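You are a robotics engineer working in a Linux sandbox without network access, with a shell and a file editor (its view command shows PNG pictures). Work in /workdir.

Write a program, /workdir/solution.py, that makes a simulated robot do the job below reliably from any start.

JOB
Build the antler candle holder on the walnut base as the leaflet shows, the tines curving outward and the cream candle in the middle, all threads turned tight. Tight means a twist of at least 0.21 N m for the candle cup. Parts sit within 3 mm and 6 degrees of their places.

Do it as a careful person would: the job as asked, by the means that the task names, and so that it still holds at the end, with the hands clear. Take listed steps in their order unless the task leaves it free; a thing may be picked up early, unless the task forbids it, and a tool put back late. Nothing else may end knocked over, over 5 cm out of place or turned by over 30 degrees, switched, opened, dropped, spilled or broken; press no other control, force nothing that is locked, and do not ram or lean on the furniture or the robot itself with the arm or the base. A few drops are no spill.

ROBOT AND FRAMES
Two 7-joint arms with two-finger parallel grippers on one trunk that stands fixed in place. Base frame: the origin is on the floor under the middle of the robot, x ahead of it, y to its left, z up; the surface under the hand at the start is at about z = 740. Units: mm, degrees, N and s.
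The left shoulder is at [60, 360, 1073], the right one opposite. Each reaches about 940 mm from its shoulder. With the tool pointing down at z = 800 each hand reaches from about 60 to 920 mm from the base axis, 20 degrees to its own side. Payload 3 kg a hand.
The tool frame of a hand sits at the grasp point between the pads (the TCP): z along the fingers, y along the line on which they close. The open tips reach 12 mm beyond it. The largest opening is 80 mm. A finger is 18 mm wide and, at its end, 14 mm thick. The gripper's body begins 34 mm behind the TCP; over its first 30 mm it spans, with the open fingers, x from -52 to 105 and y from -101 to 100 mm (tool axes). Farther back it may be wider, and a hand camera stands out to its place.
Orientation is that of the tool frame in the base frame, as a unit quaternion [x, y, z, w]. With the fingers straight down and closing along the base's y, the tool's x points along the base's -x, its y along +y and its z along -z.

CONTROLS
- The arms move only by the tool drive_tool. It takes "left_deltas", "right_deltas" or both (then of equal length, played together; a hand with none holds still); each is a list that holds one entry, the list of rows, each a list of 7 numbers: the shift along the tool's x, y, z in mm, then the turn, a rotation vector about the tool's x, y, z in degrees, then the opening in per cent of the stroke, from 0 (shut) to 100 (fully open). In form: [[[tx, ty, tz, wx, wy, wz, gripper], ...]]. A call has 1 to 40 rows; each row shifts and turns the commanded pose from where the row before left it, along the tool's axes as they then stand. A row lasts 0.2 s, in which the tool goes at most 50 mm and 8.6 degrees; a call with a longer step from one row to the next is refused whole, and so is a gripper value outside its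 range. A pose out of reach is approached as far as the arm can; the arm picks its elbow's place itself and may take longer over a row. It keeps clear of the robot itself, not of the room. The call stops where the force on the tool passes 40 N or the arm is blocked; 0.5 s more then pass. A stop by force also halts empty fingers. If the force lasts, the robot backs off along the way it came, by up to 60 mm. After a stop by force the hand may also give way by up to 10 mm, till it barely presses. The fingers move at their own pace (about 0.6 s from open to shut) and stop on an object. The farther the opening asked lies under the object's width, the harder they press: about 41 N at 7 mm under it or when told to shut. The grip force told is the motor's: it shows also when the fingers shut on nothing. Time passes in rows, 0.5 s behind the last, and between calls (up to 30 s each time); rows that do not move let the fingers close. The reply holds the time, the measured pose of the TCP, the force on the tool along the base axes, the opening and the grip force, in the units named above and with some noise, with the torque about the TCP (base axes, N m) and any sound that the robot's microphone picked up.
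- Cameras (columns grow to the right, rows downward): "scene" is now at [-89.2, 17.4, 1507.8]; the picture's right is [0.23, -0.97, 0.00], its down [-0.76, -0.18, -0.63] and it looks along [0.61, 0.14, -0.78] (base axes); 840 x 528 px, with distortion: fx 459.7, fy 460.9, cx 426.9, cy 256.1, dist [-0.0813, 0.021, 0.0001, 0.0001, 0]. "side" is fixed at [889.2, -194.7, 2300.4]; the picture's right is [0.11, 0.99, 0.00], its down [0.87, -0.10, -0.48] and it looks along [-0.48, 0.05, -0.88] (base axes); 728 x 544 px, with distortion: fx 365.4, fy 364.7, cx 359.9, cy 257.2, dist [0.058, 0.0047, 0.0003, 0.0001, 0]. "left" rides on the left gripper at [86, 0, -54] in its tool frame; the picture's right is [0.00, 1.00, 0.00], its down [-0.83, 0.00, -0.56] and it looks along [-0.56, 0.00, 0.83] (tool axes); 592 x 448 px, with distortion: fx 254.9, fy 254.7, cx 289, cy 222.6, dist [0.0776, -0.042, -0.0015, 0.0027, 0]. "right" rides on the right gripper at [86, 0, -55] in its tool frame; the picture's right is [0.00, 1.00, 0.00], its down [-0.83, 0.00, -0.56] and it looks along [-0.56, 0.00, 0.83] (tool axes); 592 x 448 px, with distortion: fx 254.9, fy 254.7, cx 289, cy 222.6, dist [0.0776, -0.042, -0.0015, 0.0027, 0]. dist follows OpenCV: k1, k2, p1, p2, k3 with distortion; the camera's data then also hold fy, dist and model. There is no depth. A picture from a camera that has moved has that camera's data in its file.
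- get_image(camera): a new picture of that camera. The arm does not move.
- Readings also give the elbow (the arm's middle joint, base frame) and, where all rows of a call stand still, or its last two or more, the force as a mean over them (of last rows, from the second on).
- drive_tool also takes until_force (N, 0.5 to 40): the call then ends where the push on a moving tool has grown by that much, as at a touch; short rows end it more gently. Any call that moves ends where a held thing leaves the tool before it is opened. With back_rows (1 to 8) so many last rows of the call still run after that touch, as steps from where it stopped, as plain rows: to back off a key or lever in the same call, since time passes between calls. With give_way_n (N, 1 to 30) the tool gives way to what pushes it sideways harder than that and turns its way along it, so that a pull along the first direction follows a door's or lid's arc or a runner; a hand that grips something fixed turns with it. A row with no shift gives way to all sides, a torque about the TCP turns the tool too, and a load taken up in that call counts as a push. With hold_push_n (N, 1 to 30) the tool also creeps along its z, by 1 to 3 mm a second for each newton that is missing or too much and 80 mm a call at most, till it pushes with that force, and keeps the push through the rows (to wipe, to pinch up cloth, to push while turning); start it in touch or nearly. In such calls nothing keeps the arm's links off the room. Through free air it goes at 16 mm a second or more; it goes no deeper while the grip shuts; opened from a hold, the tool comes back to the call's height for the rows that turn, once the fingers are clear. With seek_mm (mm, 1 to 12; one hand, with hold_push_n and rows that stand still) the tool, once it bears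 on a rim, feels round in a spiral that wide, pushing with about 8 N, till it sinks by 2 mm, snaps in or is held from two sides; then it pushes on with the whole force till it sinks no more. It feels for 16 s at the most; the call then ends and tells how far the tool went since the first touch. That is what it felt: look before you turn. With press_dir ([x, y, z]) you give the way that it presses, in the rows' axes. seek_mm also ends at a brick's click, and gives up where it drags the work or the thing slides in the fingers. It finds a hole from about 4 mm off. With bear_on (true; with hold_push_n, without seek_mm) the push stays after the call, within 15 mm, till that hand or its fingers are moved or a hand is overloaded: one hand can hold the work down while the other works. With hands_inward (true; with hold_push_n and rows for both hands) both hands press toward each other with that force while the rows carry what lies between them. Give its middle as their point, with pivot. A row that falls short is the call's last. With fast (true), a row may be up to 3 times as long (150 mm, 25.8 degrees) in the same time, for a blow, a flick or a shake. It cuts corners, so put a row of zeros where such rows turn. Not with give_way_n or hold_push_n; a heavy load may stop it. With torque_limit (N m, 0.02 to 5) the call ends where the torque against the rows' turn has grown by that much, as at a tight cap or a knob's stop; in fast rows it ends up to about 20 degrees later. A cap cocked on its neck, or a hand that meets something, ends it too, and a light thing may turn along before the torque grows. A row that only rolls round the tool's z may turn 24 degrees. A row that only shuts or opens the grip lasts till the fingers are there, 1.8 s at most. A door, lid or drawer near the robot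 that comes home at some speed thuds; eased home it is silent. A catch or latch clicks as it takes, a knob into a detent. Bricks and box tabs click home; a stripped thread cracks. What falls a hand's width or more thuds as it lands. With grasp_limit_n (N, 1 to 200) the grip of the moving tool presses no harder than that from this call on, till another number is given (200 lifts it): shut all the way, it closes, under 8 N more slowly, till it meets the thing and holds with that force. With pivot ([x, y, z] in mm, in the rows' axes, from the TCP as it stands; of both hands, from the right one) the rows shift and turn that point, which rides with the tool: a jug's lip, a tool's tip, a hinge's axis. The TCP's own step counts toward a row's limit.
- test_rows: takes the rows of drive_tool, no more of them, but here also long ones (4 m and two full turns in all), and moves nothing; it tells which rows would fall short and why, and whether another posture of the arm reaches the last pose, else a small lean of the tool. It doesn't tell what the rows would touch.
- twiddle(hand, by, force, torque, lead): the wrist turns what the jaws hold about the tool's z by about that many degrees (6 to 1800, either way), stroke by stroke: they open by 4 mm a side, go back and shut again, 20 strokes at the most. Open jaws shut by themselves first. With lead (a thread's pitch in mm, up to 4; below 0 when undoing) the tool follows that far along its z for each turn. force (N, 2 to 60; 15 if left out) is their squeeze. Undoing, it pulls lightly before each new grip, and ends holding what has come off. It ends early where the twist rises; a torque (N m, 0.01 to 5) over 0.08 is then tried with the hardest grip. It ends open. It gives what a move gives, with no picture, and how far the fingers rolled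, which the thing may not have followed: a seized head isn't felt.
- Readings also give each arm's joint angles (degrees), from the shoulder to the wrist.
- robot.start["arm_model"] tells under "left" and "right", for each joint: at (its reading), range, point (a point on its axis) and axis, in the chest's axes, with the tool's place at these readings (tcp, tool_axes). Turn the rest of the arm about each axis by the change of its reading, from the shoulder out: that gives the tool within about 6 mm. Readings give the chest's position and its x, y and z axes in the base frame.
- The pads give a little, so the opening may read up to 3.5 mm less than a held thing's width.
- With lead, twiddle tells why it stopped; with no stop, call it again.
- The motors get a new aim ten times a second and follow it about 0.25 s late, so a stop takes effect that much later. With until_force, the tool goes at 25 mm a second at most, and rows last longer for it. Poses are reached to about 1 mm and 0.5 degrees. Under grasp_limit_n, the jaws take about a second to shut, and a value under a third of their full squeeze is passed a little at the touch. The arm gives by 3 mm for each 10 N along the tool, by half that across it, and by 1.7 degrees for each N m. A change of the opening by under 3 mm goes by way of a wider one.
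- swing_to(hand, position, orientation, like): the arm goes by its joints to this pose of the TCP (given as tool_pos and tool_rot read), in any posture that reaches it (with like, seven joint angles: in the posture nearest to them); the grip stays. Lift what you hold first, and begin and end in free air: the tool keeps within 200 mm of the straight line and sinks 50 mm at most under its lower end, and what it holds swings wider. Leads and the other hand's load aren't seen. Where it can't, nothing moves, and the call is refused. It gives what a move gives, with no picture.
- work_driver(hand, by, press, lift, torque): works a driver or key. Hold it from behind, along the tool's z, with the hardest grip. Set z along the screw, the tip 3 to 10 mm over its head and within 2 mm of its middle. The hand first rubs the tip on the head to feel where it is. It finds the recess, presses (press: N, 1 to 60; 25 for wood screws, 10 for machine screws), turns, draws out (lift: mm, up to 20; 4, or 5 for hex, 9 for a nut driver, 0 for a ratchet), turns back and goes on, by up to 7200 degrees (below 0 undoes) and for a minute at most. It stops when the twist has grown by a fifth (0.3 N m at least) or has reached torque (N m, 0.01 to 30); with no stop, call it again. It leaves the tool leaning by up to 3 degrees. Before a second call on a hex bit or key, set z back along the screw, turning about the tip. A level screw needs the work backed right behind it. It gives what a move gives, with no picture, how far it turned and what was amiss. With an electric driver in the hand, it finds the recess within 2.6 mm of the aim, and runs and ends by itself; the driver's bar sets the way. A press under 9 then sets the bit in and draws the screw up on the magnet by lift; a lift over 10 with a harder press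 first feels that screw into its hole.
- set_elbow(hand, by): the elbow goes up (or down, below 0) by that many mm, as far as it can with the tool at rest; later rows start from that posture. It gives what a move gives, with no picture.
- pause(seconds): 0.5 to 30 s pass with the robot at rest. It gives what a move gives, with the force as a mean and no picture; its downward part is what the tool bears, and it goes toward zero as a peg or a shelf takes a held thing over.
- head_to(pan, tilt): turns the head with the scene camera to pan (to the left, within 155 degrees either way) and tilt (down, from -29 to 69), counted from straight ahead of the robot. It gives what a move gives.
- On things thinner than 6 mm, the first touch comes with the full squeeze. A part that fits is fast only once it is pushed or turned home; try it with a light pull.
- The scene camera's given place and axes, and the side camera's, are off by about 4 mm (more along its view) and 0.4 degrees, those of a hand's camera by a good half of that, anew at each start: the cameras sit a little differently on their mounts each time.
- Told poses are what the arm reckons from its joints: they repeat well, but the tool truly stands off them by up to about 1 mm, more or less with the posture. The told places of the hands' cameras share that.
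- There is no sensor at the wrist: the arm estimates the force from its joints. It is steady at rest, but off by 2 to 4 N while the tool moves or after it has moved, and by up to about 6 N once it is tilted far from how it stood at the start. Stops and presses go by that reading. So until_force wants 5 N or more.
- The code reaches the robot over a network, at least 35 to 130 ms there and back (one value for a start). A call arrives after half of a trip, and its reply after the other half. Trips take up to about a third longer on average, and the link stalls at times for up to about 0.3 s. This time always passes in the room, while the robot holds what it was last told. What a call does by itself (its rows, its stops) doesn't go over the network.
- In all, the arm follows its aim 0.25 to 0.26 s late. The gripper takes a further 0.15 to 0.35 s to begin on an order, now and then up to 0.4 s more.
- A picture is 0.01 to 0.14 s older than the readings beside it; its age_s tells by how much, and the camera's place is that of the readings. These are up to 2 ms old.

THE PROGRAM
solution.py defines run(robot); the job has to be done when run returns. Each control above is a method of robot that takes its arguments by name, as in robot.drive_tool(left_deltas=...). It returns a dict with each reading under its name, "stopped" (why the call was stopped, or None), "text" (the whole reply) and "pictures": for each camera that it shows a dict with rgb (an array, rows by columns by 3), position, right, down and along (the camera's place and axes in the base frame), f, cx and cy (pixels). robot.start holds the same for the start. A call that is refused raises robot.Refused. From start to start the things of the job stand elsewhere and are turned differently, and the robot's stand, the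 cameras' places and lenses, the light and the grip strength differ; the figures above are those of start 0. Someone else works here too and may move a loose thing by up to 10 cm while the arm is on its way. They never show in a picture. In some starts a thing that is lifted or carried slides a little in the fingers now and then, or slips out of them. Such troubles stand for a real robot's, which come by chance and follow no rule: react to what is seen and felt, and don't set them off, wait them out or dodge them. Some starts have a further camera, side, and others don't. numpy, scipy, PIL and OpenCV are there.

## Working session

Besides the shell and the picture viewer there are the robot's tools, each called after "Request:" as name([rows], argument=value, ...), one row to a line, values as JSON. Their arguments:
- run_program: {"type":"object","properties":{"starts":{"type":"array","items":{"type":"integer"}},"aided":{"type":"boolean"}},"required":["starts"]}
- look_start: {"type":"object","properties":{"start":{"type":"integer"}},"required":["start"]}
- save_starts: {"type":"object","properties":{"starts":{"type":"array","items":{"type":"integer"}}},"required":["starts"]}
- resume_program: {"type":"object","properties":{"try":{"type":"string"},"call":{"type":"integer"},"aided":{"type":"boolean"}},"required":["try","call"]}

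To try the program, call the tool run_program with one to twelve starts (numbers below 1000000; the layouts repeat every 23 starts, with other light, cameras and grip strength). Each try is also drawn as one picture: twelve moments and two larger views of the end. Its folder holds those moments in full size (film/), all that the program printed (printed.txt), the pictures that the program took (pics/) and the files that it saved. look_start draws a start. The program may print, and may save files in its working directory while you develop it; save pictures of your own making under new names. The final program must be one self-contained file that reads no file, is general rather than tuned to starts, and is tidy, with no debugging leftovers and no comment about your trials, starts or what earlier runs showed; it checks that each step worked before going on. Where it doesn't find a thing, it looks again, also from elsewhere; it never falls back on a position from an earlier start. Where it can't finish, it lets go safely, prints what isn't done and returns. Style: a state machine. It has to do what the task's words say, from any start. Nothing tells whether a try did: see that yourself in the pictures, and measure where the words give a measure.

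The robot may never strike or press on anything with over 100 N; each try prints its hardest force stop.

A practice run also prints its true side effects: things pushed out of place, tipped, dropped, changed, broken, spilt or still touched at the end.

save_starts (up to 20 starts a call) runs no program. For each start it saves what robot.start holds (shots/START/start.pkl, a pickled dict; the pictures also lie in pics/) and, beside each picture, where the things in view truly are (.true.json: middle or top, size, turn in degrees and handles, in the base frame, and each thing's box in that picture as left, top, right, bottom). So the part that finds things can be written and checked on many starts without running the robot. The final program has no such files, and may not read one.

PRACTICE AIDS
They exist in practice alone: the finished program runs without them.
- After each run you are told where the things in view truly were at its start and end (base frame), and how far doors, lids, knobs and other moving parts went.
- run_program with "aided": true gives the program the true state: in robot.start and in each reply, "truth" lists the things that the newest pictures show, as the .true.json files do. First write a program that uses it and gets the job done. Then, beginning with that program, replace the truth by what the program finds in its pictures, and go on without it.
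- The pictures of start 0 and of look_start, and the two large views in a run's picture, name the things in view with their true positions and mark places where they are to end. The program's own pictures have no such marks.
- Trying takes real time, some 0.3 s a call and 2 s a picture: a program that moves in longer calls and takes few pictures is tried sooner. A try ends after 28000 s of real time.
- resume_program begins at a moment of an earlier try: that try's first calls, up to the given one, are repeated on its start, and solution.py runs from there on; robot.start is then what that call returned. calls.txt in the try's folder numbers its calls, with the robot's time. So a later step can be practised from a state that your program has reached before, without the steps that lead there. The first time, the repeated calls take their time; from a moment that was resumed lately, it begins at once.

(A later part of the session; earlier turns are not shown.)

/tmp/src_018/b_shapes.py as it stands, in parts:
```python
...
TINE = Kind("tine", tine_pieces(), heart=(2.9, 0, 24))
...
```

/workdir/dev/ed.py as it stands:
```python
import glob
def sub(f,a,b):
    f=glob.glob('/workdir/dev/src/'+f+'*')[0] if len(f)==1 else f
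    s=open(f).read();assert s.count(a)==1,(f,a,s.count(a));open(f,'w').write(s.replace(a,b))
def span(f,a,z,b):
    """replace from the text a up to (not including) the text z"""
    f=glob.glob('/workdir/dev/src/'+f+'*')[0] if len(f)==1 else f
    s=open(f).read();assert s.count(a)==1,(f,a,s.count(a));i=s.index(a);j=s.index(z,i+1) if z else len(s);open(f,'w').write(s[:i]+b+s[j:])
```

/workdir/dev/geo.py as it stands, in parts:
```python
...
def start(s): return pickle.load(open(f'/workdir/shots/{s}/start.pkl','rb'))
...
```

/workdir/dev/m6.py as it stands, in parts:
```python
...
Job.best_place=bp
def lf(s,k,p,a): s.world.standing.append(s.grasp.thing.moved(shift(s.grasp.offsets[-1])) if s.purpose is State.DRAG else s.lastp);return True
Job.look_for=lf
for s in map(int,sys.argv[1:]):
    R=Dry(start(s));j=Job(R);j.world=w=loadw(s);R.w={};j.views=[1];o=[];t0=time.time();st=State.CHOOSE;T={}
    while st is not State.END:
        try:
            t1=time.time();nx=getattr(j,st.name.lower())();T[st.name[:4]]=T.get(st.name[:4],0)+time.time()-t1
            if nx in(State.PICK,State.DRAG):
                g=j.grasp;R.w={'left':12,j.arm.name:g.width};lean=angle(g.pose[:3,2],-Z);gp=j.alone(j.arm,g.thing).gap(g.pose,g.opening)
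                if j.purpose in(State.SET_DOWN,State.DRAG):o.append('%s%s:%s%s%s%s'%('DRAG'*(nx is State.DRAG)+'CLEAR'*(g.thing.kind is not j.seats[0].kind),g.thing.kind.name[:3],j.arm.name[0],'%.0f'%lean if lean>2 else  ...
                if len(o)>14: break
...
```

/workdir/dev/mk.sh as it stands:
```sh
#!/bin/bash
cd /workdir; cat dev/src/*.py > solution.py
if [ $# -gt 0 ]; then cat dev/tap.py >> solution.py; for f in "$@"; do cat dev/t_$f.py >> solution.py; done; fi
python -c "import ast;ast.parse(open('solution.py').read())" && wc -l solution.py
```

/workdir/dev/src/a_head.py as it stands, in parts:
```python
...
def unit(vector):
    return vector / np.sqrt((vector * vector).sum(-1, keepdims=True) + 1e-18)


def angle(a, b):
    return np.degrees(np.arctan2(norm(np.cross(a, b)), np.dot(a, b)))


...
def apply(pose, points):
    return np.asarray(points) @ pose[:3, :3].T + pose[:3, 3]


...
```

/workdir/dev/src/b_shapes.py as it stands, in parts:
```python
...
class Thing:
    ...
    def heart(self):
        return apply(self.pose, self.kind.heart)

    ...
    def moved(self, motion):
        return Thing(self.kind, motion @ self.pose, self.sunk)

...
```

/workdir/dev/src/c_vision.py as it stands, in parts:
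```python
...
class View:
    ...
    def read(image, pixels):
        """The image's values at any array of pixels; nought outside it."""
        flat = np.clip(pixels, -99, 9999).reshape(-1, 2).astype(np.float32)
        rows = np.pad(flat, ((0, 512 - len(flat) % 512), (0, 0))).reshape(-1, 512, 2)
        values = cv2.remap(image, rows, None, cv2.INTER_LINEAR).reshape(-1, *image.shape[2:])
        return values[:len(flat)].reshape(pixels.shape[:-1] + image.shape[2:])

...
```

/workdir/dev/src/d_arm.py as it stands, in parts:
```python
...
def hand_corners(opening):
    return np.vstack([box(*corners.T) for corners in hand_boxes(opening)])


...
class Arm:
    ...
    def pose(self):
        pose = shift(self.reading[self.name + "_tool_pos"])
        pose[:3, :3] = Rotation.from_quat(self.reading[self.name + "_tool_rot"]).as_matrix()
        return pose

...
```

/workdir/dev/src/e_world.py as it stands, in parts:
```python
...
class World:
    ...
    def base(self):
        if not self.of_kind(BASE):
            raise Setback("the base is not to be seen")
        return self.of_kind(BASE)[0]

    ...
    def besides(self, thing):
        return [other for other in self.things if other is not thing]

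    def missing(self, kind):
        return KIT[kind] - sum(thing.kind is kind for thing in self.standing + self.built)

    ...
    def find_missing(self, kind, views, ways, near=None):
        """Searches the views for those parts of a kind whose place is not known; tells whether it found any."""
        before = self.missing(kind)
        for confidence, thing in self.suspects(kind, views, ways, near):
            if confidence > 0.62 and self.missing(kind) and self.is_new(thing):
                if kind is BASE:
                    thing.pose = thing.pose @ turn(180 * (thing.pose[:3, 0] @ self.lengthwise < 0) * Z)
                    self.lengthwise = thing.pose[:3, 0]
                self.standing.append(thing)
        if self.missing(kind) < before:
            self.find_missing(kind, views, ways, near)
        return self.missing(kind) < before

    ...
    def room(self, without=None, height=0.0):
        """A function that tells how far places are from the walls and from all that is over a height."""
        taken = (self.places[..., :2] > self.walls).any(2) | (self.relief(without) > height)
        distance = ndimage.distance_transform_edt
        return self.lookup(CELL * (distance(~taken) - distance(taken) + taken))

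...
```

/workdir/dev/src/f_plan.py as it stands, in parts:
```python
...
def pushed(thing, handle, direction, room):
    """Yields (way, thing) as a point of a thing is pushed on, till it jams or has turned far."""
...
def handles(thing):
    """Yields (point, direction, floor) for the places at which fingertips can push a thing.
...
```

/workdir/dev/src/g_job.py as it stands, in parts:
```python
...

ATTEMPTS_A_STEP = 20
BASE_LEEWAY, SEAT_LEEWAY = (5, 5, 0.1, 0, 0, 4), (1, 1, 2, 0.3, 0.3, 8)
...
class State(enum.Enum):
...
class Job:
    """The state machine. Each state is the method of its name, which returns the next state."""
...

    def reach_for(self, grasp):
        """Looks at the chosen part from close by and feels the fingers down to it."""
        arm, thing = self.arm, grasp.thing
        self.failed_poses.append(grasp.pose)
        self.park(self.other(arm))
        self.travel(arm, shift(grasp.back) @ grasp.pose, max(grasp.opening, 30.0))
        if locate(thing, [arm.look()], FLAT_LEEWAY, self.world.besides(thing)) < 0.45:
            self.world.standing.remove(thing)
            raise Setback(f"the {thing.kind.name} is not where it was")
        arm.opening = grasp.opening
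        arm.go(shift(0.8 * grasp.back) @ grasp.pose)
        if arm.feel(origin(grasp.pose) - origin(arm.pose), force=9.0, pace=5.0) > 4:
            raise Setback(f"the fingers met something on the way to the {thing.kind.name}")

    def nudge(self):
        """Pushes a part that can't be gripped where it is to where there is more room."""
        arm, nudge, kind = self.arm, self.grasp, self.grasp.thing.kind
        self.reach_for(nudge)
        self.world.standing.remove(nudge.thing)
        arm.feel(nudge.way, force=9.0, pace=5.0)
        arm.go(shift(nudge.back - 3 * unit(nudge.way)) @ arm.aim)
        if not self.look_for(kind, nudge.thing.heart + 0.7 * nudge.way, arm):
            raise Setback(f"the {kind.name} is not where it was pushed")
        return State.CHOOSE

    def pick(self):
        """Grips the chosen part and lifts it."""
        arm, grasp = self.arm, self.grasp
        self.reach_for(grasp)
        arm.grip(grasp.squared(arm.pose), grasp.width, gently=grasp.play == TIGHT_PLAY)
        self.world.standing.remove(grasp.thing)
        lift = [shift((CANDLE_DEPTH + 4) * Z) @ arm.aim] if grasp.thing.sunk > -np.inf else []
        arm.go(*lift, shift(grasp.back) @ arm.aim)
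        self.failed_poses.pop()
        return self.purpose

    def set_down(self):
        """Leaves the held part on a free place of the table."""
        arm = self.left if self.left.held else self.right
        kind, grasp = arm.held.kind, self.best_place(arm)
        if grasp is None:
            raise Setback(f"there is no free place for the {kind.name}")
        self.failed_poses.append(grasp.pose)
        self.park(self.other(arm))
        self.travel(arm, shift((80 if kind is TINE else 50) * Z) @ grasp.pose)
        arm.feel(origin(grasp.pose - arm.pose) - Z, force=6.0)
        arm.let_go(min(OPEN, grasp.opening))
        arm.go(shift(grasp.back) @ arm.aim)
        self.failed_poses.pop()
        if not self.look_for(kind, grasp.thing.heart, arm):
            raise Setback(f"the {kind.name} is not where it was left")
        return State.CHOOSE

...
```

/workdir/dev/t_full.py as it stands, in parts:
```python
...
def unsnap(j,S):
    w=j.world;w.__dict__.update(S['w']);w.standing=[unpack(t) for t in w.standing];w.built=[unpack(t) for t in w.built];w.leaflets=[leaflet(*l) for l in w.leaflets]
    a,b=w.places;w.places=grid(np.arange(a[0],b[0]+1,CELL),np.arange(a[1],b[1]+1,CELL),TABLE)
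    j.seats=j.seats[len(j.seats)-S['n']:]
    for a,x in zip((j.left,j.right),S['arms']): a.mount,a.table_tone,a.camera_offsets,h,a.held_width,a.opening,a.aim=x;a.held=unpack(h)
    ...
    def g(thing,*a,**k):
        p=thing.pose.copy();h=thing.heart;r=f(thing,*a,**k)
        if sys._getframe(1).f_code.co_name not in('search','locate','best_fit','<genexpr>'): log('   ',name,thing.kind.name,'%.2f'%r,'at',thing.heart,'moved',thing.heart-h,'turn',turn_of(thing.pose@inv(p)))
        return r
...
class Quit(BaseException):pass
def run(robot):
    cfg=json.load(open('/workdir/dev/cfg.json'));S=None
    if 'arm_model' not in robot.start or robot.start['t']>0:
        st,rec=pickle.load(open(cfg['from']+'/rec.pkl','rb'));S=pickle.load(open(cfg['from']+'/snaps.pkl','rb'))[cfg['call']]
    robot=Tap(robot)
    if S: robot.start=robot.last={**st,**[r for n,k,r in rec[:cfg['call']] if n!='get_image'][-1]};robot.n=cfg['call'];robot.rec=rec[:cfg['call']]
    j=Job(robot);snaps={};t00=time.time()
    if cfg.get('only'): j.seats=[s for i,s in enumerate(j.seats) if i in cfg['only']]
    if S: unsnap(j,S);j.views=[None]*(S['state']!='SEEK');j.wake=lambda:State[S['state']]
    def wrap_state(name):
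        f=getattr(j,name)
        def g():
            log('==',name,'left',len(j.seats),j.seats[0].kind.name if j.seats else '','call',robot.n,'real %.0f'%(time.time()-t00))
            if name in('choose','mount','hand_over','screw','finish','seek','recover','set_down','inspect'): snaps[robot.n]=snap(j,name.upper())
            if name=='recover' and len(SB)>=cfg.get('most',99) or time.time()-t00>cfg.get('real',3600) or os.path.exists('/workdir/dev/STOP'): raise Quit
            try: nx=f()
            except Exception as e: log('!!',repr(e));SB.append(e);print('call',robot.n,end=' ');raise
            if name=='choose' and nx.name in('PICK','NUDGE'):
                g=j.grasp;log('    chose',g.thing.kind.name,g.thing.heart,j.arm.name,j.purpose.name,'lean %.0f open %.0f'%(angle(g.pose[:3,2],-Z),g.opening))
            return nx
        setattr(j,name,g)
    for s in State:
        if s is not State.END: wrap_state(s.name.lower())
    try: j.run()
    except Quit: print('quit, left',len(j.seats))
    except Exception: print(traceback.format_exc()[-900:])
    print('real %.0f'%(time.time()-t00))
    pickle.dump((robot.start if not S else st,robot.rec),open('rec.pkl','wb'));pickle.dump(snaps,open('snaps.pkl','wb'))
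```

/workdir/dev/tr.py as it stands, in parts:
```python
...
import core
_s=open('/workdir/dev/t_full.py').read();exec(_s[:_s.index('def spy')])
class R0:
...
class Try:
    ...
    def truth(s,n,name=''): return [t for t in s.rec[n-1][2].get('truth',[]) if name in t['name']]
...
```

View /workdir/v/a.png

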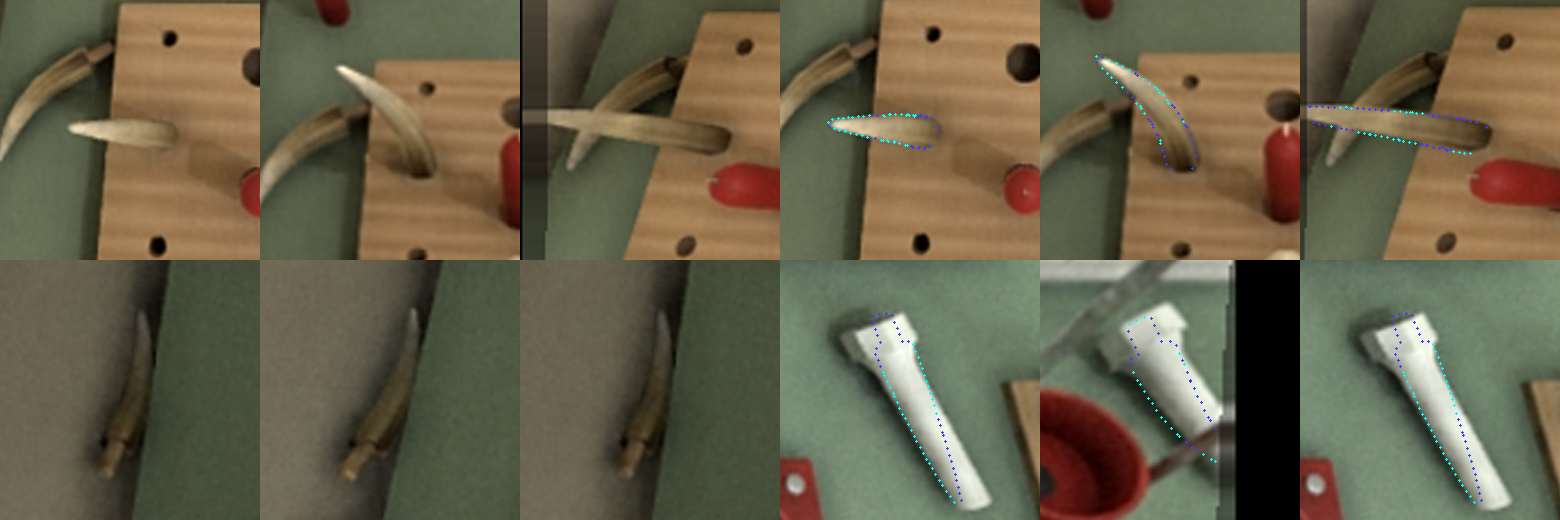

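```bash
cd /workdir; python - <<'E'
import sys;sys.path.insert(0,'dev')
from ed import *
sub('e',"if confidence > 0.62 and self.missing(kind)","if confidence > (0.54 if kind is TINE else 0.62) and self.missing(kind)")
sub('dev/t_full.py',"    if S: unsnap(j,S)","""    if cfg.get('focus'):
        far=[t for t in robot.start['truth'] if 'pan' in t['name'] and t['centre'][0]>820 and -185<t['centre'][1]<-155]
        j.seats=j.seats[4:7] if far else j.seats[10:14];wt=j.ways_to
        def ways_to(T):
            F=[t for t in T if (t.heart[0]>700 and t.heart[1]<-100 if far else t.heart[1]>j.world.edge-135)]
            if not F and not j.world.missing(j.seats[0].kind): print('FOCUS DONE');raise Quit
            return wt(F)
        j.ways_to=ways_to
    if S: unsnap(j,S)""")
sub('dev/t_full.py',"g.opening))","g.opening),getattr(g,'way',''),'skew %.0f h %.0f'%(90-angle(g.pose[:3,1],g.thing.axis),(inv(g.thing.pose)@g.pose)[2,3]))")
from core import *
for s in(21,44,8,31,20,43): print(s,[x['centre'] for x in truth(s) if 'tine' in x['name']])
E
echo '{"most":5,"real":1500,"focus":true}' > dev/cfg.json; dev/mk.sh full
```

```text
21 [[360.0, 490.0, 746.0], [382.0, 365.0, 746.0], [735.0, 653.0, 746.0], [898.0, 568.0, 746.0]]
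44 []
8 [[610.0, 526.0, 746.0], [631.0, 104.0, 746.0], [798.0, 270.0, 746.0], [876.0, 451.0, 746.0]]
31 [[610.0, 526.0, 746.0], [631.0, 104.0, 746.0], [798.0, 270.0, 746.0], [876.0, 451.0, 746.0]]
20 [[467.0, 322.0, 750.0], [512.0, 281.0, 746.0], [712.0, 518.0, 754.0], [828.0, 464.0, 746.0]]
43 []
2215 solution.py
```

Request:
run_program(starts=[8,11,12,14,20,15,1,6], aided=true)

```text
start 8: the program ran to its end; ended at 206 s after 83 calls; force stops 0; side effects: none; picture: runs/020_start8/film.png
truly, at the start (base frame, mm): walnut base middle [581.0, 246.0, 797.0], turned 174.0 degrees; knobbly antler crown middle [684.0, -25.0, 753.0], turned -58.0 degrees; antler sleeve middle [557.0, -170.0, 757.0], turned -69.0 degrees; drip pan middle [651.0, -164.0, 745.0], turned 44.0 degrees; candle middle [700.0, 364.0, 783.0], turned 87.0 degrees; antler sleeve middle [853.0, -180.0, 757.0], turned -107.0 degrees; drip pan middle [578.0, -259.0, 745.0], turned -109.0 degrees; candle middle [630.0, 368.0, 783.0], turned 87.0 degrees; antler sleeve middle [814.0, 144.0, 757.0], turned -68.0 degrees; drip pan middle [821.0, -18.0, 745.0], turned 128.0 degrees; candle middle [770.0, 361.0, 783.0], turned 87.0 degrees; antler tine middle [610.0, 526.0, 746.0], turned -113.0 degrees; antler tine middle [631.0, 104.0, 746.0], turned 70.0 degrees; antler tine middle [876.0, 451.0, 746.0], turned 12.0 degrees; antler tine middle [798.0, 270.0, 746.0], turned 86.0 degrees; candle cup middle [596.0, 15.0, 756.0], turned -81.0 degrees
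truly, at the end (base frame, mm): walnut base middle [581.0, 246.0, 797.0], turned 174.0 degrees; knobbly antler crown middle [684.0, -25.0, 753.0], turned -58.0 degrees; antler sleeve middle [557.0, -170.0, 757.0], turned -69.0 degrees; drip pan middle [651.0, -164.0, 745.0], turned 44.0 degrees; candle middle [700.0, 364.0, 783.0], turned 87.0 degrees; antler sleeve middle [853.0, -180.0, 757.0], turned -107.0 degrees; drip pan middle [578.0, -259.0, 745.0], turned -109.0 degrees; candle middle [630.0, 368.0, 783.0], turned 87.0 degrees; antler sleeve middle [814.0, 144.0, 757.0], turned -68.0 degrees; drip pan middle [821.0, -18.0, 745.0], turned 128.0 degrees; candle middle [770.0, 361.0, 783.0], turned 87.0 degrees; antler tine middle [427.0, 108.0, 746.0], turned -107.0 degrees; antler tine middle [631.0, 104.0, 746.0], turned 70.0 degrees; antler tine middle [424.0, 8.0, 746.0], turned -107.0 degrees; antler tine middle [798.0, 270.0, 746.0], turned 86.0 degrees; candle cup middle [596.0, 15.0, 756.0], turned -81.0 degrees
FOCUS DONE
quit, left 4
real 390

start 11: the program ran to its end; ended at 178 s after 80 calls; force stops 0; side effects: none; picture: runs/020_start11/film.png
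truly, at the start (base frame, mm): walnut base middle [624.0, 217.0, 797.0], turned -90.0 degrees; knobbly antler crown middle [382.0, 50.0, 753.0], turned -160.0 degrees; antler sleeve middle [547.0, -106.0, 757.0], turned 18.0 degrees; drip pan middle [472.0, -15.0, 745.0], turned -15.0 degrees; candle middle [775.0, 376.0, 778.0], turned 19.0 degrees; antler sleeve middle [757.0, 63.0, 757.0], turned 73.0 degrees; drip pan middle [497.0, 223.0, 745.0], turned 141.0 degrees; candle middle [421.0, 431.0, 778.0], turned 9.0 degrees; antler sleeve middle [735.0, 9.0, 757.0], turned -80.0 degrees; drip pan middle [669.0, -40.0, 745.0], turned -8.0 degrees; candle middle [904.0, 528.0, 778.0], turned -152.0 degrees; antler tine middle [458.0, 544.0, 746.0], turned 86.0 degrees; antler tine middle [427.0, 337.0, 746.0], turned -9.0 degrees; antler tine middle [677.0, 619.0, 746.0], turned 73.0 degrees; antler tine middle [814.0, 602.0, 746.0], turned 32.0 degrees; candle cup middle [788.0, 320.0, 756.0], turned -32.0 degrees
truly, at the end (base frame, mm): walnut base middle [624.0, 217.0, 797.0], turned -90.0 degrees; knobbly antler crown middle [382.0, 50.0, 753.0], turned -160.0 degrees; antler sleeve middle [547.0, -106.0, 757.0], turned 18.0 degrees; drip pan middle [472.0, -15.0, 745.0], turned -15.0 degrees; candle middle [775.0, 376.0, 778.0], turned 19.0 degrees; antler sleeve middle [757.0, 63.0, 757.0], turned 73.0 degrees; drip pan middle [497.0, 223.0, 745.0], turned 141.0 degrees; candle middle [421.0, 431.0, 778.0], turned 9.0 degrees; antler sleeve middle [735.0, 9.0, 757.0], turned -80.0 degrees; drip pan middle [669.0, -40.0, 745.0], turned -8.0 degrees; candle middle [904.0, 528.0, 778.0], turned -152.0 degrees; antler tine middle [477.0, 91.0, 746.0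], turned 69.0 degrees; antler tine middle [427.0, 337.0, 746.0], turned -9.0 degrees; antler tine middle [577.0, -10.0, 746.0], turned 75.0 degrees; antler tine middle [372.0, 225.0, 746.0], turned -17.0 degrees; candle cup middle [788.0, 320.0, 756.0], turned -32.0 degrees
FOCUS DONE
quit, left 4
real 360

start 12: the program ran to its end; ended at 131 s after 55 calls; force stops 0; side effects: none; picture: runs/020_start12/film.png
truly, at the start (base frame, mm): walnut base middle [596.0, 84.0, 797.0], turned -85.0 degrees; knobbly antler crown middle [748.0, -157.0, 753.0], turned -143.0 degrees; antler sleeve middle [401.0, 28.0, 757.0], turned 37.0 degrees; drip pan middle [456.0, 132.0, 745.0], turned 179.0 degrees; candle middle [669.0, 370.0, 783.0], turned 90.0 degrees; antler sleeve middle [692.0, 78.0, 757.0], turned 94.0 degrees; drip pan middle [752.0, -44.0, 745.0], turned -85.0 degrees; candle middle [599.0, 370.0, 783.0], turned 90.0 degrees; antler sleeve middle [494.0, 17.0, 757.0], turned 64.0 degrees; drip pan middle [615.0, -183.0, 745.0], turned -111.0 degrees; candle middle [739.0, 370.0, 783.0], turned 90.0 degrees; antler tine middle [616.0, 282.0, 746.0], turned -85.0 degrees; antler tine middle [520.0, 406.0, 746.0], turned -74.0 degrees; antler tine middle [727.0, 525.0, 746.0], turned 59.0 degrees; antler tine middle [755.0, 319.0, 746.0], turned -107.0 degrees; candle cup middle [913.0, 364.0, 756.0], turned -95.0 degrees
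truly, at the end (base frame, mm): walnut base middle [596.0, 84.0, 797.0], turned -85.0 degrees; knobbly antler crown middle [748.0, -157.0, 753.0], turned -143.0 degrees; antler sleeve middle [401.0, 28.0, 757.0], turned 37.0 degrees; drip pan middle [456.0, 132.0, 745.0], turned 179.0 degrees; candle middle [669.0, 370.0, 783.0], turned 90.0 degrees; antler sleeve middle [692.0, 78.0, 757.0], turned 94.0 degrees; drip pan middle [752.0, -44.0, 745.0], turned -85.0 degrees; candle middle [599.0, 370.0, 783.0], turned 90.0 degrees; antler sleeve middle [494.0, 17.0, 757.0], turned 64.0 degrees; drip pan middle [615.0, -183.0, 745.0], turned -111.0 degrees; antler tine middle [616.0, 282.0, 746.0], turned -85.0 degrees; antler tine middle [520.0, 406.0, 746.0], turned -74.0 degrees; antler tine middle [454.0, -86.0, 746.0], turned 43.0 degrees; antler tine middle [755.0, 319.0, 746.0], turned -107.0 degrees; candle cup middle [719.0, 237.0, 756.0], turned 85.0 degrees; candle cup middle [753.0, 108.0, 756.0], turned 139.0 degrees
FOCUS DONE
quit, left 4
real 297

start 14: the program ran to its end; ended at 217 s after 97 calls; force stops 0; side effects: none; picture: runs/020_start14/film.png
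truly, at the start (base frame, mm): walnut base middle [648.0, 106.0, 797.0], turned -89.0 degrees; knobbly antler crown middle [803.0, -203.0, 753.0], turned -106.0 degrees; antler sleeve middle [520.0, -212.0, 757.0], turned 114.0 degrees; drip pan middle [695.0, -94.0, 745.0], turned -35.0 degrees; candle middle [669.0, 370.0, 783.0], turned 90.0 degrees; antler sleeve middle [468.0, 49.0, 757.0], turned 123.0 degrees; drip pan middle [597.0, -139.0, 745.0], turned 21.0 degrees; candle middle [541.0, 247.0, 778.0], turned 125.0 degrees; antler sleeve middle [546.0, 39.0, 757.0], turned -30.0 degrees; drip pan middle [505.0, -146.0, 745.0], turned -88.0 degrees; candle middle [788.0, 506.0, 778.0], turned -84.0 degrees; antler tine middle [479.0, 454.0, 746.0], turned 74.0 degrees; antler tine middle [474.0, 118.0, 746.0], turned -102.0 degrees; antler tine middle [703.0, 529.0, 746.0], turned -90.0 degrees; antler tine middle [815.0, 422.0, 746.0], turned 174.0 degrees; candle cup middle [740.0, 294.0, 756.0], turned -160.0 degrees
truly, at the end (base frame, mm): walnut base middle [648.0, 106.0, 797.0], turned -89.0 degrees; knobbly antler crown middle [803.0, -203.0, 753.0], turned -106.0 degrees; antler sleeve middle [520.0, -212.0, 757.0], turned 114.0 degrees; drip pan middle [695.0, -94.0, 745.0], turned -35.0 degrees; candle middle [669.0, 369.0, 783.0], turned 90.0 degrees; antler sleeve middle [468.0, 49.0, 757.0], turned 123.0 degrees; drip pan middle [597.0, -139.0, 745.0], turned 21.0 degrees; candle middle [541.0, 247.0, 778.0], turned 125.0 degrees; antler sleeve middle [546.0, 39.0, 757.0], turned -30.0 degrees; drip pan middle [505.0, -146.0, 745.0], turned -88.0 degrees; candle middle [788.0, 506.0, 778.0], turned -84.0 degrees; antler tine middle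 [329.0, 75.0, 746.0], turned 43.0 degrees; antler tine middle [474.0, 118.0, 746.0], turned -102.0 degrees; antler tine middle [543.0, -29.0, 746.0], turned -76.0 degrees; antler tine middle [440.0, -50.0, 746.0], turned 105.0 degrees; candle cup middle [740.0, 294.0, 756.0], turned -160.0 degrees
FOCUS DONE
quit, left 4
real 400

start 20: the program ran to its end; ended at 330 s after 137 calls; force stops 0; side effects: none; picture: runs/020_start20/film.png
truly, at the start (base frame, mm): walnut base middle [631.0, 164.0, 797.0], turned -4.0 degrees; knobbly antler crown middle [633.0, -142.0, 753.0], turned -164.0 degrees; antler sleeve middle [705.0, -94.0, 757.0], turned 48.0 degrees; drip pan middle [489.0, -11.0, 745.0], turned 22.0 degrees; candle middle [608.0, 400.0, 783.0], turned 106.0 degrees; antler sleeve middle [774.0, -73.0, 757.0], turned -170.0 degrees; drip pan middle [625.0, -28.0, 745.0], turned 152.0 degrees; candle middle [691.0, 267.0, 778.0], turned 124.0 degrees; antler sleeve middle [764.0, -146.0, 757.0], turned -26.0 degrees; drip pan middle [421.0, -116.0, 745.0], turned -139.0 degrees; candle middle [676.0, 419.0, 783.0], turned 106.0 degrees; antler tine middle [467.0, 322.0, 750.0], turned -92.0 degrees; antler tine middle [512.0, 281.0, 746.0], turned 72.0 degrees; antler tine middle [712.0, 518.0, 754.0], turned -94.0 degrees; antler tine middle [828.0, 464.0, 746.0], turned 140.0 degrees; candle cup middle [704.0, -21.0, 756.0], turned 169.0 degrees
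truly, at the end (base frame, mm): walnut base middle [631.0, 164.0, 797.0], turned -4.0 degrees; knobbly antler crown middle [633.0, -142.0, 753.0], turned -164.0 degrees; antler sleeve middle [705.0, -94.0, 757.0], turned 48.0 degrees; drip pan middle [489.0, -11.0, 745.0], turned 22.0 degrees; candle middle [608.0, 400.0, 783.0], turned 106.0 degrees; antler sleeve middle [774.0, -73.0, 757.0], turned -170.0 degrees; drip pan middle [625.0, -28.0, 745.0], turned 152.0 degrees; candle middle [691.0, 267.0, 778.0], turned 124.0 degrees; antler sleeve middle [764.0, -146.0, 757.0], turned -26.0 degrees; drip pan middle [421.0, -116.0, 745.0], turned -139.0 degrees; candle middle [380.0, 40.0, 778.0], turned 102.0 degrees; antler tine middle [467.0, 322.0, 750.0], turned -92.0 degrees; antler tine middle [512.0, 281.0, 746.0], turned 72.0 degrees; antler tine middle [541.0, -111.0, 746.0], turned -77.0 degrees; antler tine middle [517.0, -227.0, 746.0], turned 68.0 degrees; candle cup middle [704.0, -21.0, 756.0], turned 169.0 degrees
call 38 NUDGE: the tine is not where it was
FOCUS DONE
quit, left 4
real 570

start 15: the program ran to its end; ended at 170 s after 71 calls; force stops 0; side effects: none; picture: runs/020_start15/film.png
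truly, at the start (base frame, mm): walnut base middle [499.0, 158.0, 797.0], turned 2.0 degrees; knobbly antler crown middle [708.0, 3.0, 753.0], turned 59.0 degrees; antler sleeve middle [498.0, 35.0, 757.0], turned -112.0 degrees; drip pan middle [471.0, -180.0, 745.0], turned 90.0 degrees; candle middle [669.0, 370.0, 783.0], turned 90.0 degrees; antler sleeve middle [711.0, -163.0, 757.0], turned 62.0 degrees; drip pan middle [616.0, -29.0, 745.0], turned 113.0 degrees; candle middle [599.0, 370.0, 783.0], turned 90.0 degrees; antler sleeve middle [488.0, -35.0, 757.0], turned -9.0 degrees; drip pan middle [901.0, -147.0, 745.0], turned 72.0 degrees; candle middle [874.0, 408.0, 778.0], turned -146.0 degrees; antler tine middle [441.0, 283.0, 746.0], turned -136.0 degrees; antler tine middle [579.0, 494.0, 746.0], turned 74.0 degrees; antler tine middle [752.0, 255.0, 746.0], turned 158.0 degrees; antler tine middle [777.0, 471.0, 746.0], turned 62.0 degrees; candle cup middle [697.0, 160.0, 756.0], turned 27.0 degrees
truly, at the end (base frame, mm): walnut base middle [499.0, 158.0, 797.0], turned 2.0 degrees; knobbly antler crown middle [708.0, 3.0, 753.0], turned 59.0 degrees; antler sleeve middle [498.0, 35.0, 757.0], turned -112.0 degrees; drip pan middle [471.0, -180.0, 745.0], turned 90.0 degrees; antler sleeve middle [711.0, -163.0, 757.0], turned 62.0 degrees; drip pan middle [616.0, -29.0, 745.0], turned 113.0 degrees; candle middle [599.0, 370.0, 783.0], turned 90.0 degrees; antler sleeve middle [488.0, -35.0, 757.0], turned -9.0 degrees; drip pan middle [901.0, -147.0, 745.0], turned 72.0 degrees; candle middle [874.0, 408.0, 778.0], turned -146.0 degrees; antler tine middle [441.0, 283.0, 746.0], turned -136.0 degrees; antler tine middle [420.0, -11.0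, 746.0], turned 104.0 degrees; antler tine middle [752.0, 255.0, 746.0], turned 158.0 degrees; antler tine middle [594.0, -150.0, 746.0], turned 77.0 degrees; candle cup middle [697.0, 160.0, 756.0], turned 27.0 degrees; candle cup middle [727.0, 73.0, 756.0], turned -53.0 degrees
FOCUS DONE
quit, left 4
real 336

start 1: the program ran to its end; ended at 100 s after 45 calls; force stops 0; side effects: none; picture: runs/020_start1/film.png
truly, at the start (base frame, mm): walnut base middle [611.0, 105.0, 797.0], turned -90.0 degrees; knobbly antler crown middle [664.0, -183.0, 753.0], turned -119.0 degrees; antler sleeve middle [701.0, -32.0, 757.0], turned 78.0 degrees; drip pan middle [474.0, 181.0, 745.0], turned 73.0 degrees; candle middle [679.0, 383.0, 783.0], turned 85.0 degrees; antler sleeve middle [755.0, -4.0, 757.0], turned 69.0 degrees; drip pan middle [450.0, -149.0, 745.0], turned 24.0 degrees; candle middle [609.0, 389.0, 783.0], turned 85.0 degrees; antler sleeve middle [716.0, 58.0, 757.0], turned 129.0 degrees; drip pan middle [906.0, -179.0, 745.0], turned 23.0 degrees; candle middle [748.0, 377.0, 783.0], turned 85.0 degrees; antler tine middle [607.0, 319.0, 746.0], turned 66.0 degrees; antler tine middle [389.0, 232.0, 746.0], turned 175.0 degrees; antler tine middle [712.0, 465.0, 793.0], turned -180.0 degrees; antler tine middle [811.0, 490.0, 746.0], turned 35.0 degrees; candle cup middle [391.0, 319.0, 756.0], turned -137.0 degrees
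truly, at the end (base frame, mm): walnut base middle [611.0, 105.0, 797.0], turned -90.0 degrees; knobbly antler crown middle [664.0, -183.0, 753.0], turned -119.0 degrees; antler sleeve middle [701.0, -32.0, 757.0], turned 78.0 degrees; drip pan middle [474.0, 181.0, 745.0], turned 73.0 degrees; candle middle [679.0, 383.0, 783.0], turned 85.0 degrees; antler sleeve middle [755.0, -4.0, 757.0], turned 69.0 degrees; drip pan middle [450.0, -149.0, 745.0], turned 24.0 degrees; candle middle [609.0, 389.0, 783.0], turned 85.0 degrees; antler sleeve middle [716.0, 58.0, 757.0], turned 129.0 degrees; drip pan middle [451.0, -6.0, 745.0], turned 175.0 degrees; candle middle [748.0, 377.0, 783.0], turned 85.0 degrees; antler tine middle [607.0, 319.0, 746.0], turned 66.0 degrees; antler tine middle [389.0, 232.0, 746.0], turned 175.0 degrees; antler tine middle [712.0, 465.0, 793.0], turned -180.0 degrees; antler tine middle [811.0, 490.0, 746.0], turned 35.0 degrees; candle cup middle [391.0, 319.0, 756.0], turned -137.0 degrees
FOCUS DONE
quit, left 3
real 225

start 6: the program ran to its end; ended at 152 s after 60 calls; force stops 1, the hardest at 40 N; side effects: none; picture: runs/020_start6/film.png
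truly, at the start (base frame, mm): walnut base middle [646.0, 130.0, 797.0], turned -97.0 degrees; knobbly antler crown middle [726.0, -145.0, 753.0], turned 122.0 degrees; antler sleeve middle [750.0, 102.0, 757.0], turned -8.0 degrees; drip pan middle [486.0, 65.0, 745.0], turned 85.0 degrees; candle middle [565.0, 445.0, 783.0], turned 78.0 degrees; antler sleeve middle [745.0, -75.0, 757.0], turned -178.0 degrees; drip pan middle [374.0, -114.0, 745.0], turned -38.0 degrees; candle middle [497.0, 461.0, 783.0], turned 78.0 degrees; antler sleeve middle [493.0, -104.0, 757.0], turned 5.0 degrees; drip pan middle [826.0, -160.0, 745.0], turned 134.0 degrees; candle middle [633.0, 430.0, 783.0], turned 78.0 degrees; antler tine middle [477.0, 269.0, 746.0], turned -108.0 degrees; antler tine middle [564.0, 133.0, 746.0], turned -171.0 degrees; antler tine middle [864.0, 390.0, 746.0], turned -42.0 degrees; antler tine middle [788.0, 483.0, 746.0], turned 21.0 degrees; candle cup middle [743.0, 323.0, 756.0], turned -132.0 degrees
truly, at the end (base frame, mm): walnut base middle [646.0, 130.0, 797.0], turned -97.0 degrees; knobbly antler crown middle [717.0, -149.0, 753.0], turned 125.0 degrees; antler sleeve middle [750.0, 102.0, 757.0], turned -8.0 degrees; drip pan middle [486.0, 65.0, 745.0], turned 85.0 degrees; candle middle [565.0, 445.0, 783.0], turned 78.0 degrees; antler sleeve middle [745.0, -75.0, 757.0], turned -178.0 degrees; drip pan middle [374.0, -114.0, 745.0], turned -38.0 degrees; candle middle [497.0, 461.0, 783.0], turned 78.0 degrees; antler sleeve middle [493.0, -104.0, 757.0], turned 5.0 degrees; drip pan middle [572.0, -90.0, 745.0], turned -159.0 degrees; candle middle [633.0, 430.0, 783.0], turned 78.0 degrees; antler tine middle [477.0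, 269.0, 746.0], turned -108.0 degrees; antler tine middle [564.0, 133.0, 746.0], turned -171.0 degrees; antler tine middle [864.0, 390.0, 746.0], turned -42.0 degrees; antler tine middle [788.0, 483.0, 746.0], turned 21.0 degrees; candle cup middle [743.0, 323.0, 756.0], turned -132.0 degrees
FOCUS DONE
quit, left 3
real 307
```

```bash
cd /workdir; for s in 8 11 12 14 20 15 1 6; do echo "--$s maxey $(grep ' l [ds]' runs/020_start$s/log.txt | sed 's/.* ey \(-\?[0-9]*\).*/\1/' | sort -n | tail -1)"; grep "chose\|!!\|locate" runs/020_start$s/log.txt | cut -c1-110 | sed 's/ at .*moved/ /;s/turn.*//' | tr -s ' ' | paste -sd' ' | sed 's/ chose/\n/g'; done; grep -B3 -A3 "limit at 40" runs/020_start6/log.txt | cut -c1-200
```

```text
--8 maxey 407

 tine [885.5 451.6 748. ] left NUDGE lean 25 open 0 [-45.9 -26.5 0. ] skew -74 h 40  locate tine 0.74 [ 1.1 -0.9 0. ]  
 tine [845.5 426.7 748. ] left SET_DOWN lean 8 open 25 skew 5 h 20  locate tine 0.76 [-1. 0.8 0. ]  
 tine [603.1 518.4 748. ] left NUDGE lean 44 open 80 [-93. 0. 0.] skew -57 h 38  locate tine 0.81 [ 2.3 -0.5 0. ]  
 tine [522.3 502.1 748. ] left NUDGE lean 44 open 0 [-11.1 -41.5 0. ] skew 56 h 6  locate tine 0.82 [0.1 0.9 0. ]  
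 tine [510.9 462.9 748. ] left SET_DOWN lean 38 open 42 skew 23 h 14  locate tine 0.80 [-0.5 0.3 0. ] 
--11 maxey 467

 tine [458.4 553.3 748. ] left SET_DOWN lean 16 open 38 skew -12 h 27  locate tine 0.84 [1.2 0. 0. ]  
 tine [820.2 605.5 748. ] left SET_DOWN lean 6 open 43 skew 29 h 11  locate tine 0.84 [2.6 0.3 0. ]  !! refused swing_to it found no way there; nothing moved 
 tine [680.1 627.3 748. ] left NUDGE lean 34 open 80 [ 11.1 -41.5 0. ] skew 56 h 106  locate tine 0.72 [0.3 0.9 0. ]  
 tine [675.6 627.3 748. ] left SET_DOWN lean 6 open 25 skew 41 h 52  locate tine 0.70 [0.3 0.6 0. ] 
--12 maxey 390

 tine [730.8 533.2 748. ] left NUDGE lean 34 open 80 [-9.2 -9.2 0. ] skew 70 h -61  locate tine 0.51 [-0.8 -0.4 -0. ]  
 tine [729.8 530.1 748. ] left NUDGE lean 44 open 80 [-30.4 -30.4 0. ] skew 47 h 28  locate tine 0.58 [-1. 1.1 0. ]  
 tine [708.4 511. 748. ] left SET_DOWN lean 4 open 33 skew 15 h 11  locate tine 0.78 [0.4 0. 0. ] 
--14 maxey 396

 tine [805.3 426.2 748. ] left SET_DOWN lean 0 open 22 skew -33 h 52  locate tine 0.61 [-0.7 0.1 0. ]  
 tine [482.4 462.7 748. ] left SET_DOWN lean 22 open 38 skew -33 h 7  locate tine 0.87 [ 0.9 -0.3 0. ]  
 tine [700.3 519.6 748. ] left NUDGE lean 39 open 80 [ 6. -22.2 0. ] skew -62 h -44  locate tine 0.67 [0.4 0.6 0. ]  
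 tine [705. 504.4 748. ] left NUDGE lean 39 open 80 [ 30.4 -30.4 0. ] skew 64 h -53  locate tine 0.83 [2.6 1.1 0. ]  
 tine [732.5 480.1 748. ] left NUDGE lean 32 open 80 [-21.5 37.2 0. ] skew -40 h 87  locate tine 0.82 [ 0.6 -0.2 -0. ]  
 tine [722.7 495.8 748. ] left SET_DOWN lean 1 open 33 skew -32 h 11  locate tine 0.79 [-0.2 -1. 0. ] 
--20 maxey 398

 tine [820.5 471.7 748. ] left SET_DOWN lean 0 open 34 skew 11 h 24  locate tine 0.89 [ 1.6 -1.4 0. ]  
 tine [716.4 520.4 748.5] left NUDGE lean 36 open 0 [ -0. -43. 0.] skew 56 h -3  locate tine 0.38 [ 1.8 -1.2 -0. ]  !! Setback('the tine is not where it was') 
 tine [716.5 520.5 748.5] left NUDGE lean 38 open 80 [ -0. -43. 0.] skew 42 h 26  locate tine 0.47 [ 2.7 -0.7 -0. ]  
 tine [714.4 507.7 748. ] left NUDGE lean 17 open 0 [ -6. -22.2 0. ] skew 51 h 4  locate tine 0.63 [-0.8 -0.3 0. ]  
 red candle [674.4 416.7 790. ] left SET_DOWN lean 0 open 37 skew -0 h 60  locate red candle 0.91 [ 1.3 1.8 -0. ]  
 tine [708.3 496.3 752.5] left NUDGE lean 32 open 80 [22.2 -6. 0. ] skew 33 h 48  locate tine 0.56 [-4. 1.2 -0. ]  
 tine [710.3 498.9 748. ] left NUDGE lean 32 open 80 [43. 0. 0.] skew -4 h 58  locate tine 0.50 [0. 0. 0.]  
 tine [727.7 495.1 748. ] left SET_DOWN lean 7 open 25 skew -6 h 24  locate tine 0.85 [0.8 0.1 0. ] 
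--15 maxey 410

 tine [585. 503. 748.] left NUDGE lean 37 open 80 [-70.5 18.9 0. ] skew 52 h 6  locate tine 0.90 [-0.6 0.6 0. ]  
 tine [535.9 481.9 748.5] left SET_DOWN lean 0 open 34 skew 3 h 10  locate tine 0.62 [ 1.5 5.1 -0. ]  
 tine [781.9 477.3 748. ] left NUDGE lean 40 open 80 [11.1 41.5 0. ] skew -73 h 53  locate tine 0.56 [1.3 0.5 0. ]  
 tine [784.8 510.4 748. ] left SET_DOWN lean 3 open 38 skew 62 h 52  locate tine 0.79 [2.2 0.8 0. ] 
--1 maxey 401

 pan [ 918.9 -180.6 745. ] right NUDGE lean 30 open 0 [-118.8 31.8 0. ] skew -29 h 23  locate pan 0.95 [-0.1 1.6 0. ]  
 pan [ 806. -147.8 745. ] right SET_DOWN lean 15 open 72 skew -0 h 15  locate pan 0.94 [0.4 0.6 0. ] 
--6 maxey 403

 pan [ 837.7 -161.3 745. ] right NUDGE lean 14 open 0 [-63.2 36.5 0. ] skew 14 h 20  locate pan 0.50 [0. 0. 0.]  
 pan [ 780.5 -122.9 745. ] right NUDGE lean 9 open 0 [-13. 0. 0.] skew -8 h 19  locate pan 0.83 [-0.1 0.4 0. ]  
 pan [ 771.6 -118.6 745. ] right SET_DOWN lean 15 open 72 skew 0 h 15  locate pan 0.81 [-0.1 -0. 0. ] 
52 r dri 6 t 139.1 p [ 758.  -124.1  910.4] F [-1  1 -1] Tz -0.08 w 54.3 22 q 34 42 -22 86 35 51 102 ey -237
53 r swi 0 t 140.8 p [571.  -89.4 910.2] F [0 2 0] Tz 0.04 w 54.3 22 q 20 18 5 119 19 45 71 ey -292
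54 r dri 6 t 142.6 p [571.5 -90.  805.3] F [-1  2  1] Tz 0.07 w 54.3 22 q 20 31 6 119 22 34 67 ey -273
55 r dri 13 until_for=6.0 t 146.0 p [571.3 -89.7 754.6] F [-1  2 -1] Tz 0.06 w 54.3 22 q 19 38 7 117 23 29 65 ey -265 stopped in row 13 (right hand): the force on the tool passed its limit at 40 N (th
56 r dri 1 t 147.2 p [571.2 -89.8 754.6] F [-2  1  0] Tz 0.01 w 73.2 0 q 19 38 7 117 23 29 65 ey -265
57 r dri 5 t 148.8 p [573.5 -93.9 809.8] F [ 0  0 -1] Tz -0.14 w 73.2 0 q 20 30 6 119 22 35 66 ey -275
58 r dri 5 t 150.4 p [579.4 -79.7 868.5] F [-1  1 -1] Tz 0.03 w 73.2 0 q 21 25 5 117 20 41 70 ey -280
```

View /workdir/runs/020_start20/film.png

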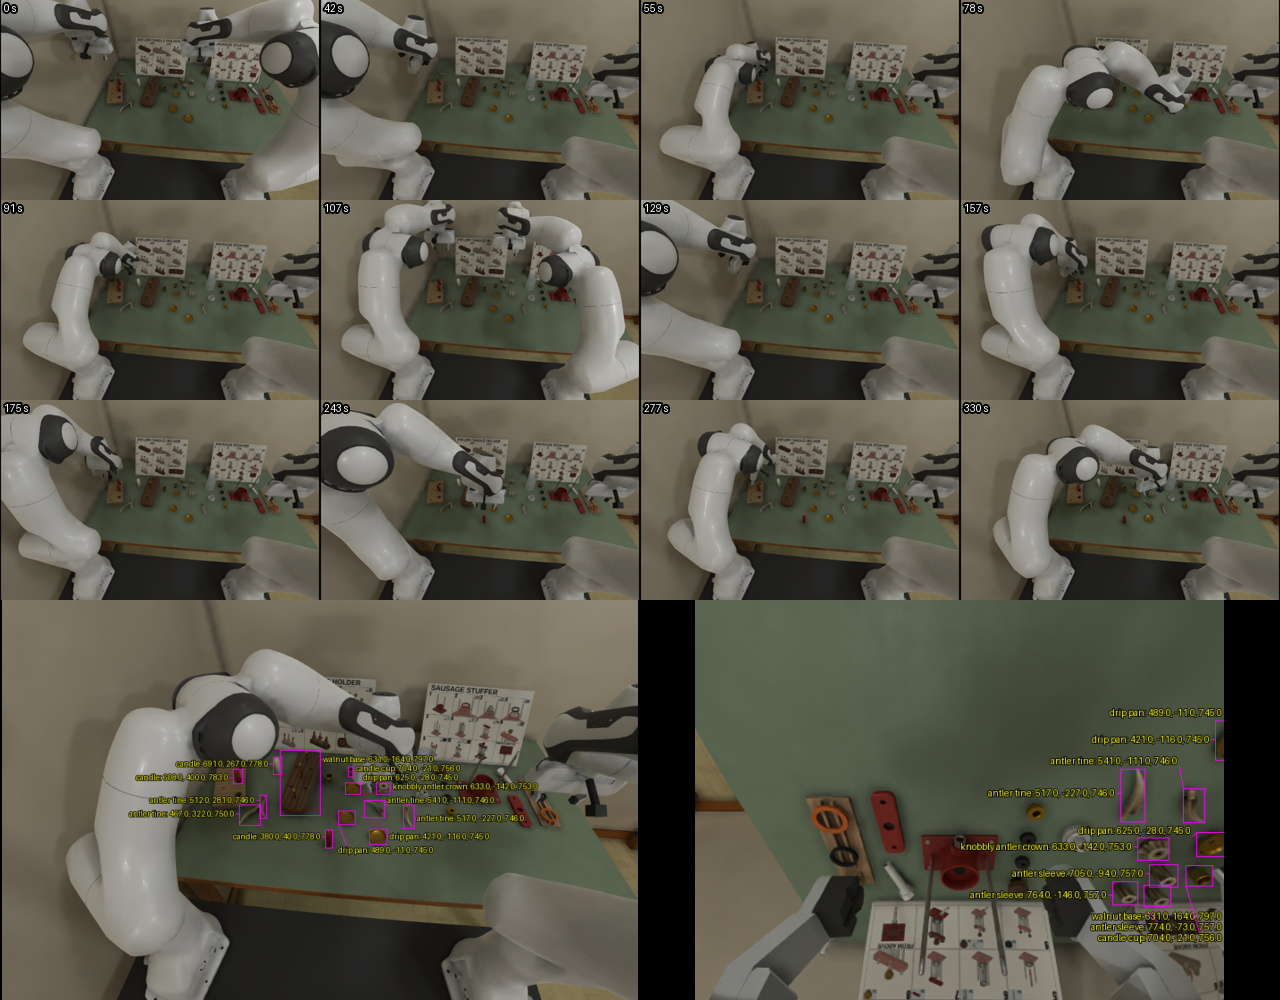

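```bash
cd /workdir; python - <<'E'
import sys;sys.path.insert(0,'dev')
from ed import *
sub('g',"ATTEMPTS_A_STEP = 20","ATTEMPTS_A_STEP = 25")
sub('g',"    def reach_for(self, grasp):","    def reach_for(self, grasp, confidence):")
sub('g',"self.world.besides(thing)) < 0.45:","self.world.besides(thing)) < confidence:")
sub('g',"self.reach_for(nudge)","self.reach_for(nudge, confidence=0.35)")
sub('g',"self.reach_for(grasp)\n","self.reach_for(grasp, confidence=0.45)\n")
sub('g',"- Z, force=6.0)","- Z, force=6.0, pace=3.0)")
f='dev/m6.py'
span(f,"def lf(s,k,p,a)","Job.look_for=lf",'''def lf(s,k,p,a):
    t=s.lastp if s.purpose is not State.NUDGE else None
    if t is None:
        g=s.grasp;t=g.thing;d=unit(g.way);P=apply(g.pose,hand_corners(g.opening)[:48]);toe=P[P[:,2]<P[:,2].min()+5.5].mean(0);h=min((h for h in handles(t) if h[1]@d>.999),key=lambda h:norm((h[0]-toe)[:2]))
        t=list(pushed(t,h[0],d,s.world.room(t)))[:int(norm(g.way)/10)][-1][1]
    s.world.standing.append(t);return True
Job.see_mounted=lambda s,v:(1,s.world.built[-1].moved(s.world.base.pose))
''')
s=open(f).read().replace('DRAG','NUDGE').replace("j.arm.name:g.width}","j.arm.name:getattr(g,'width',0)}").replace("if g.play==7","if getattr(g,'play',0)==7");open(f,'w').write(s)
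E
echo '{"most":10,"real":6000}' > dev/cfg.json; dev/mk.sh full; rm -rf /tmp/src_021; cp -r dev/src /tmp/src_021; timeout 300 python dev/m6.py 0; (nice python dev/m6.py 2 3 5 7 10 13 16 17 21 > /tmp/m6.txt 2>&1 &)
```

```text
2215 solution.py
0 ey 394 sim 625 cpu 33 {'CHOO': 10} cro:r sle:r11o9 tin:l tin:l26o22 tin:l10o8 red:l42 FAIL SET_DOWN red candle the left arm has no free way
```

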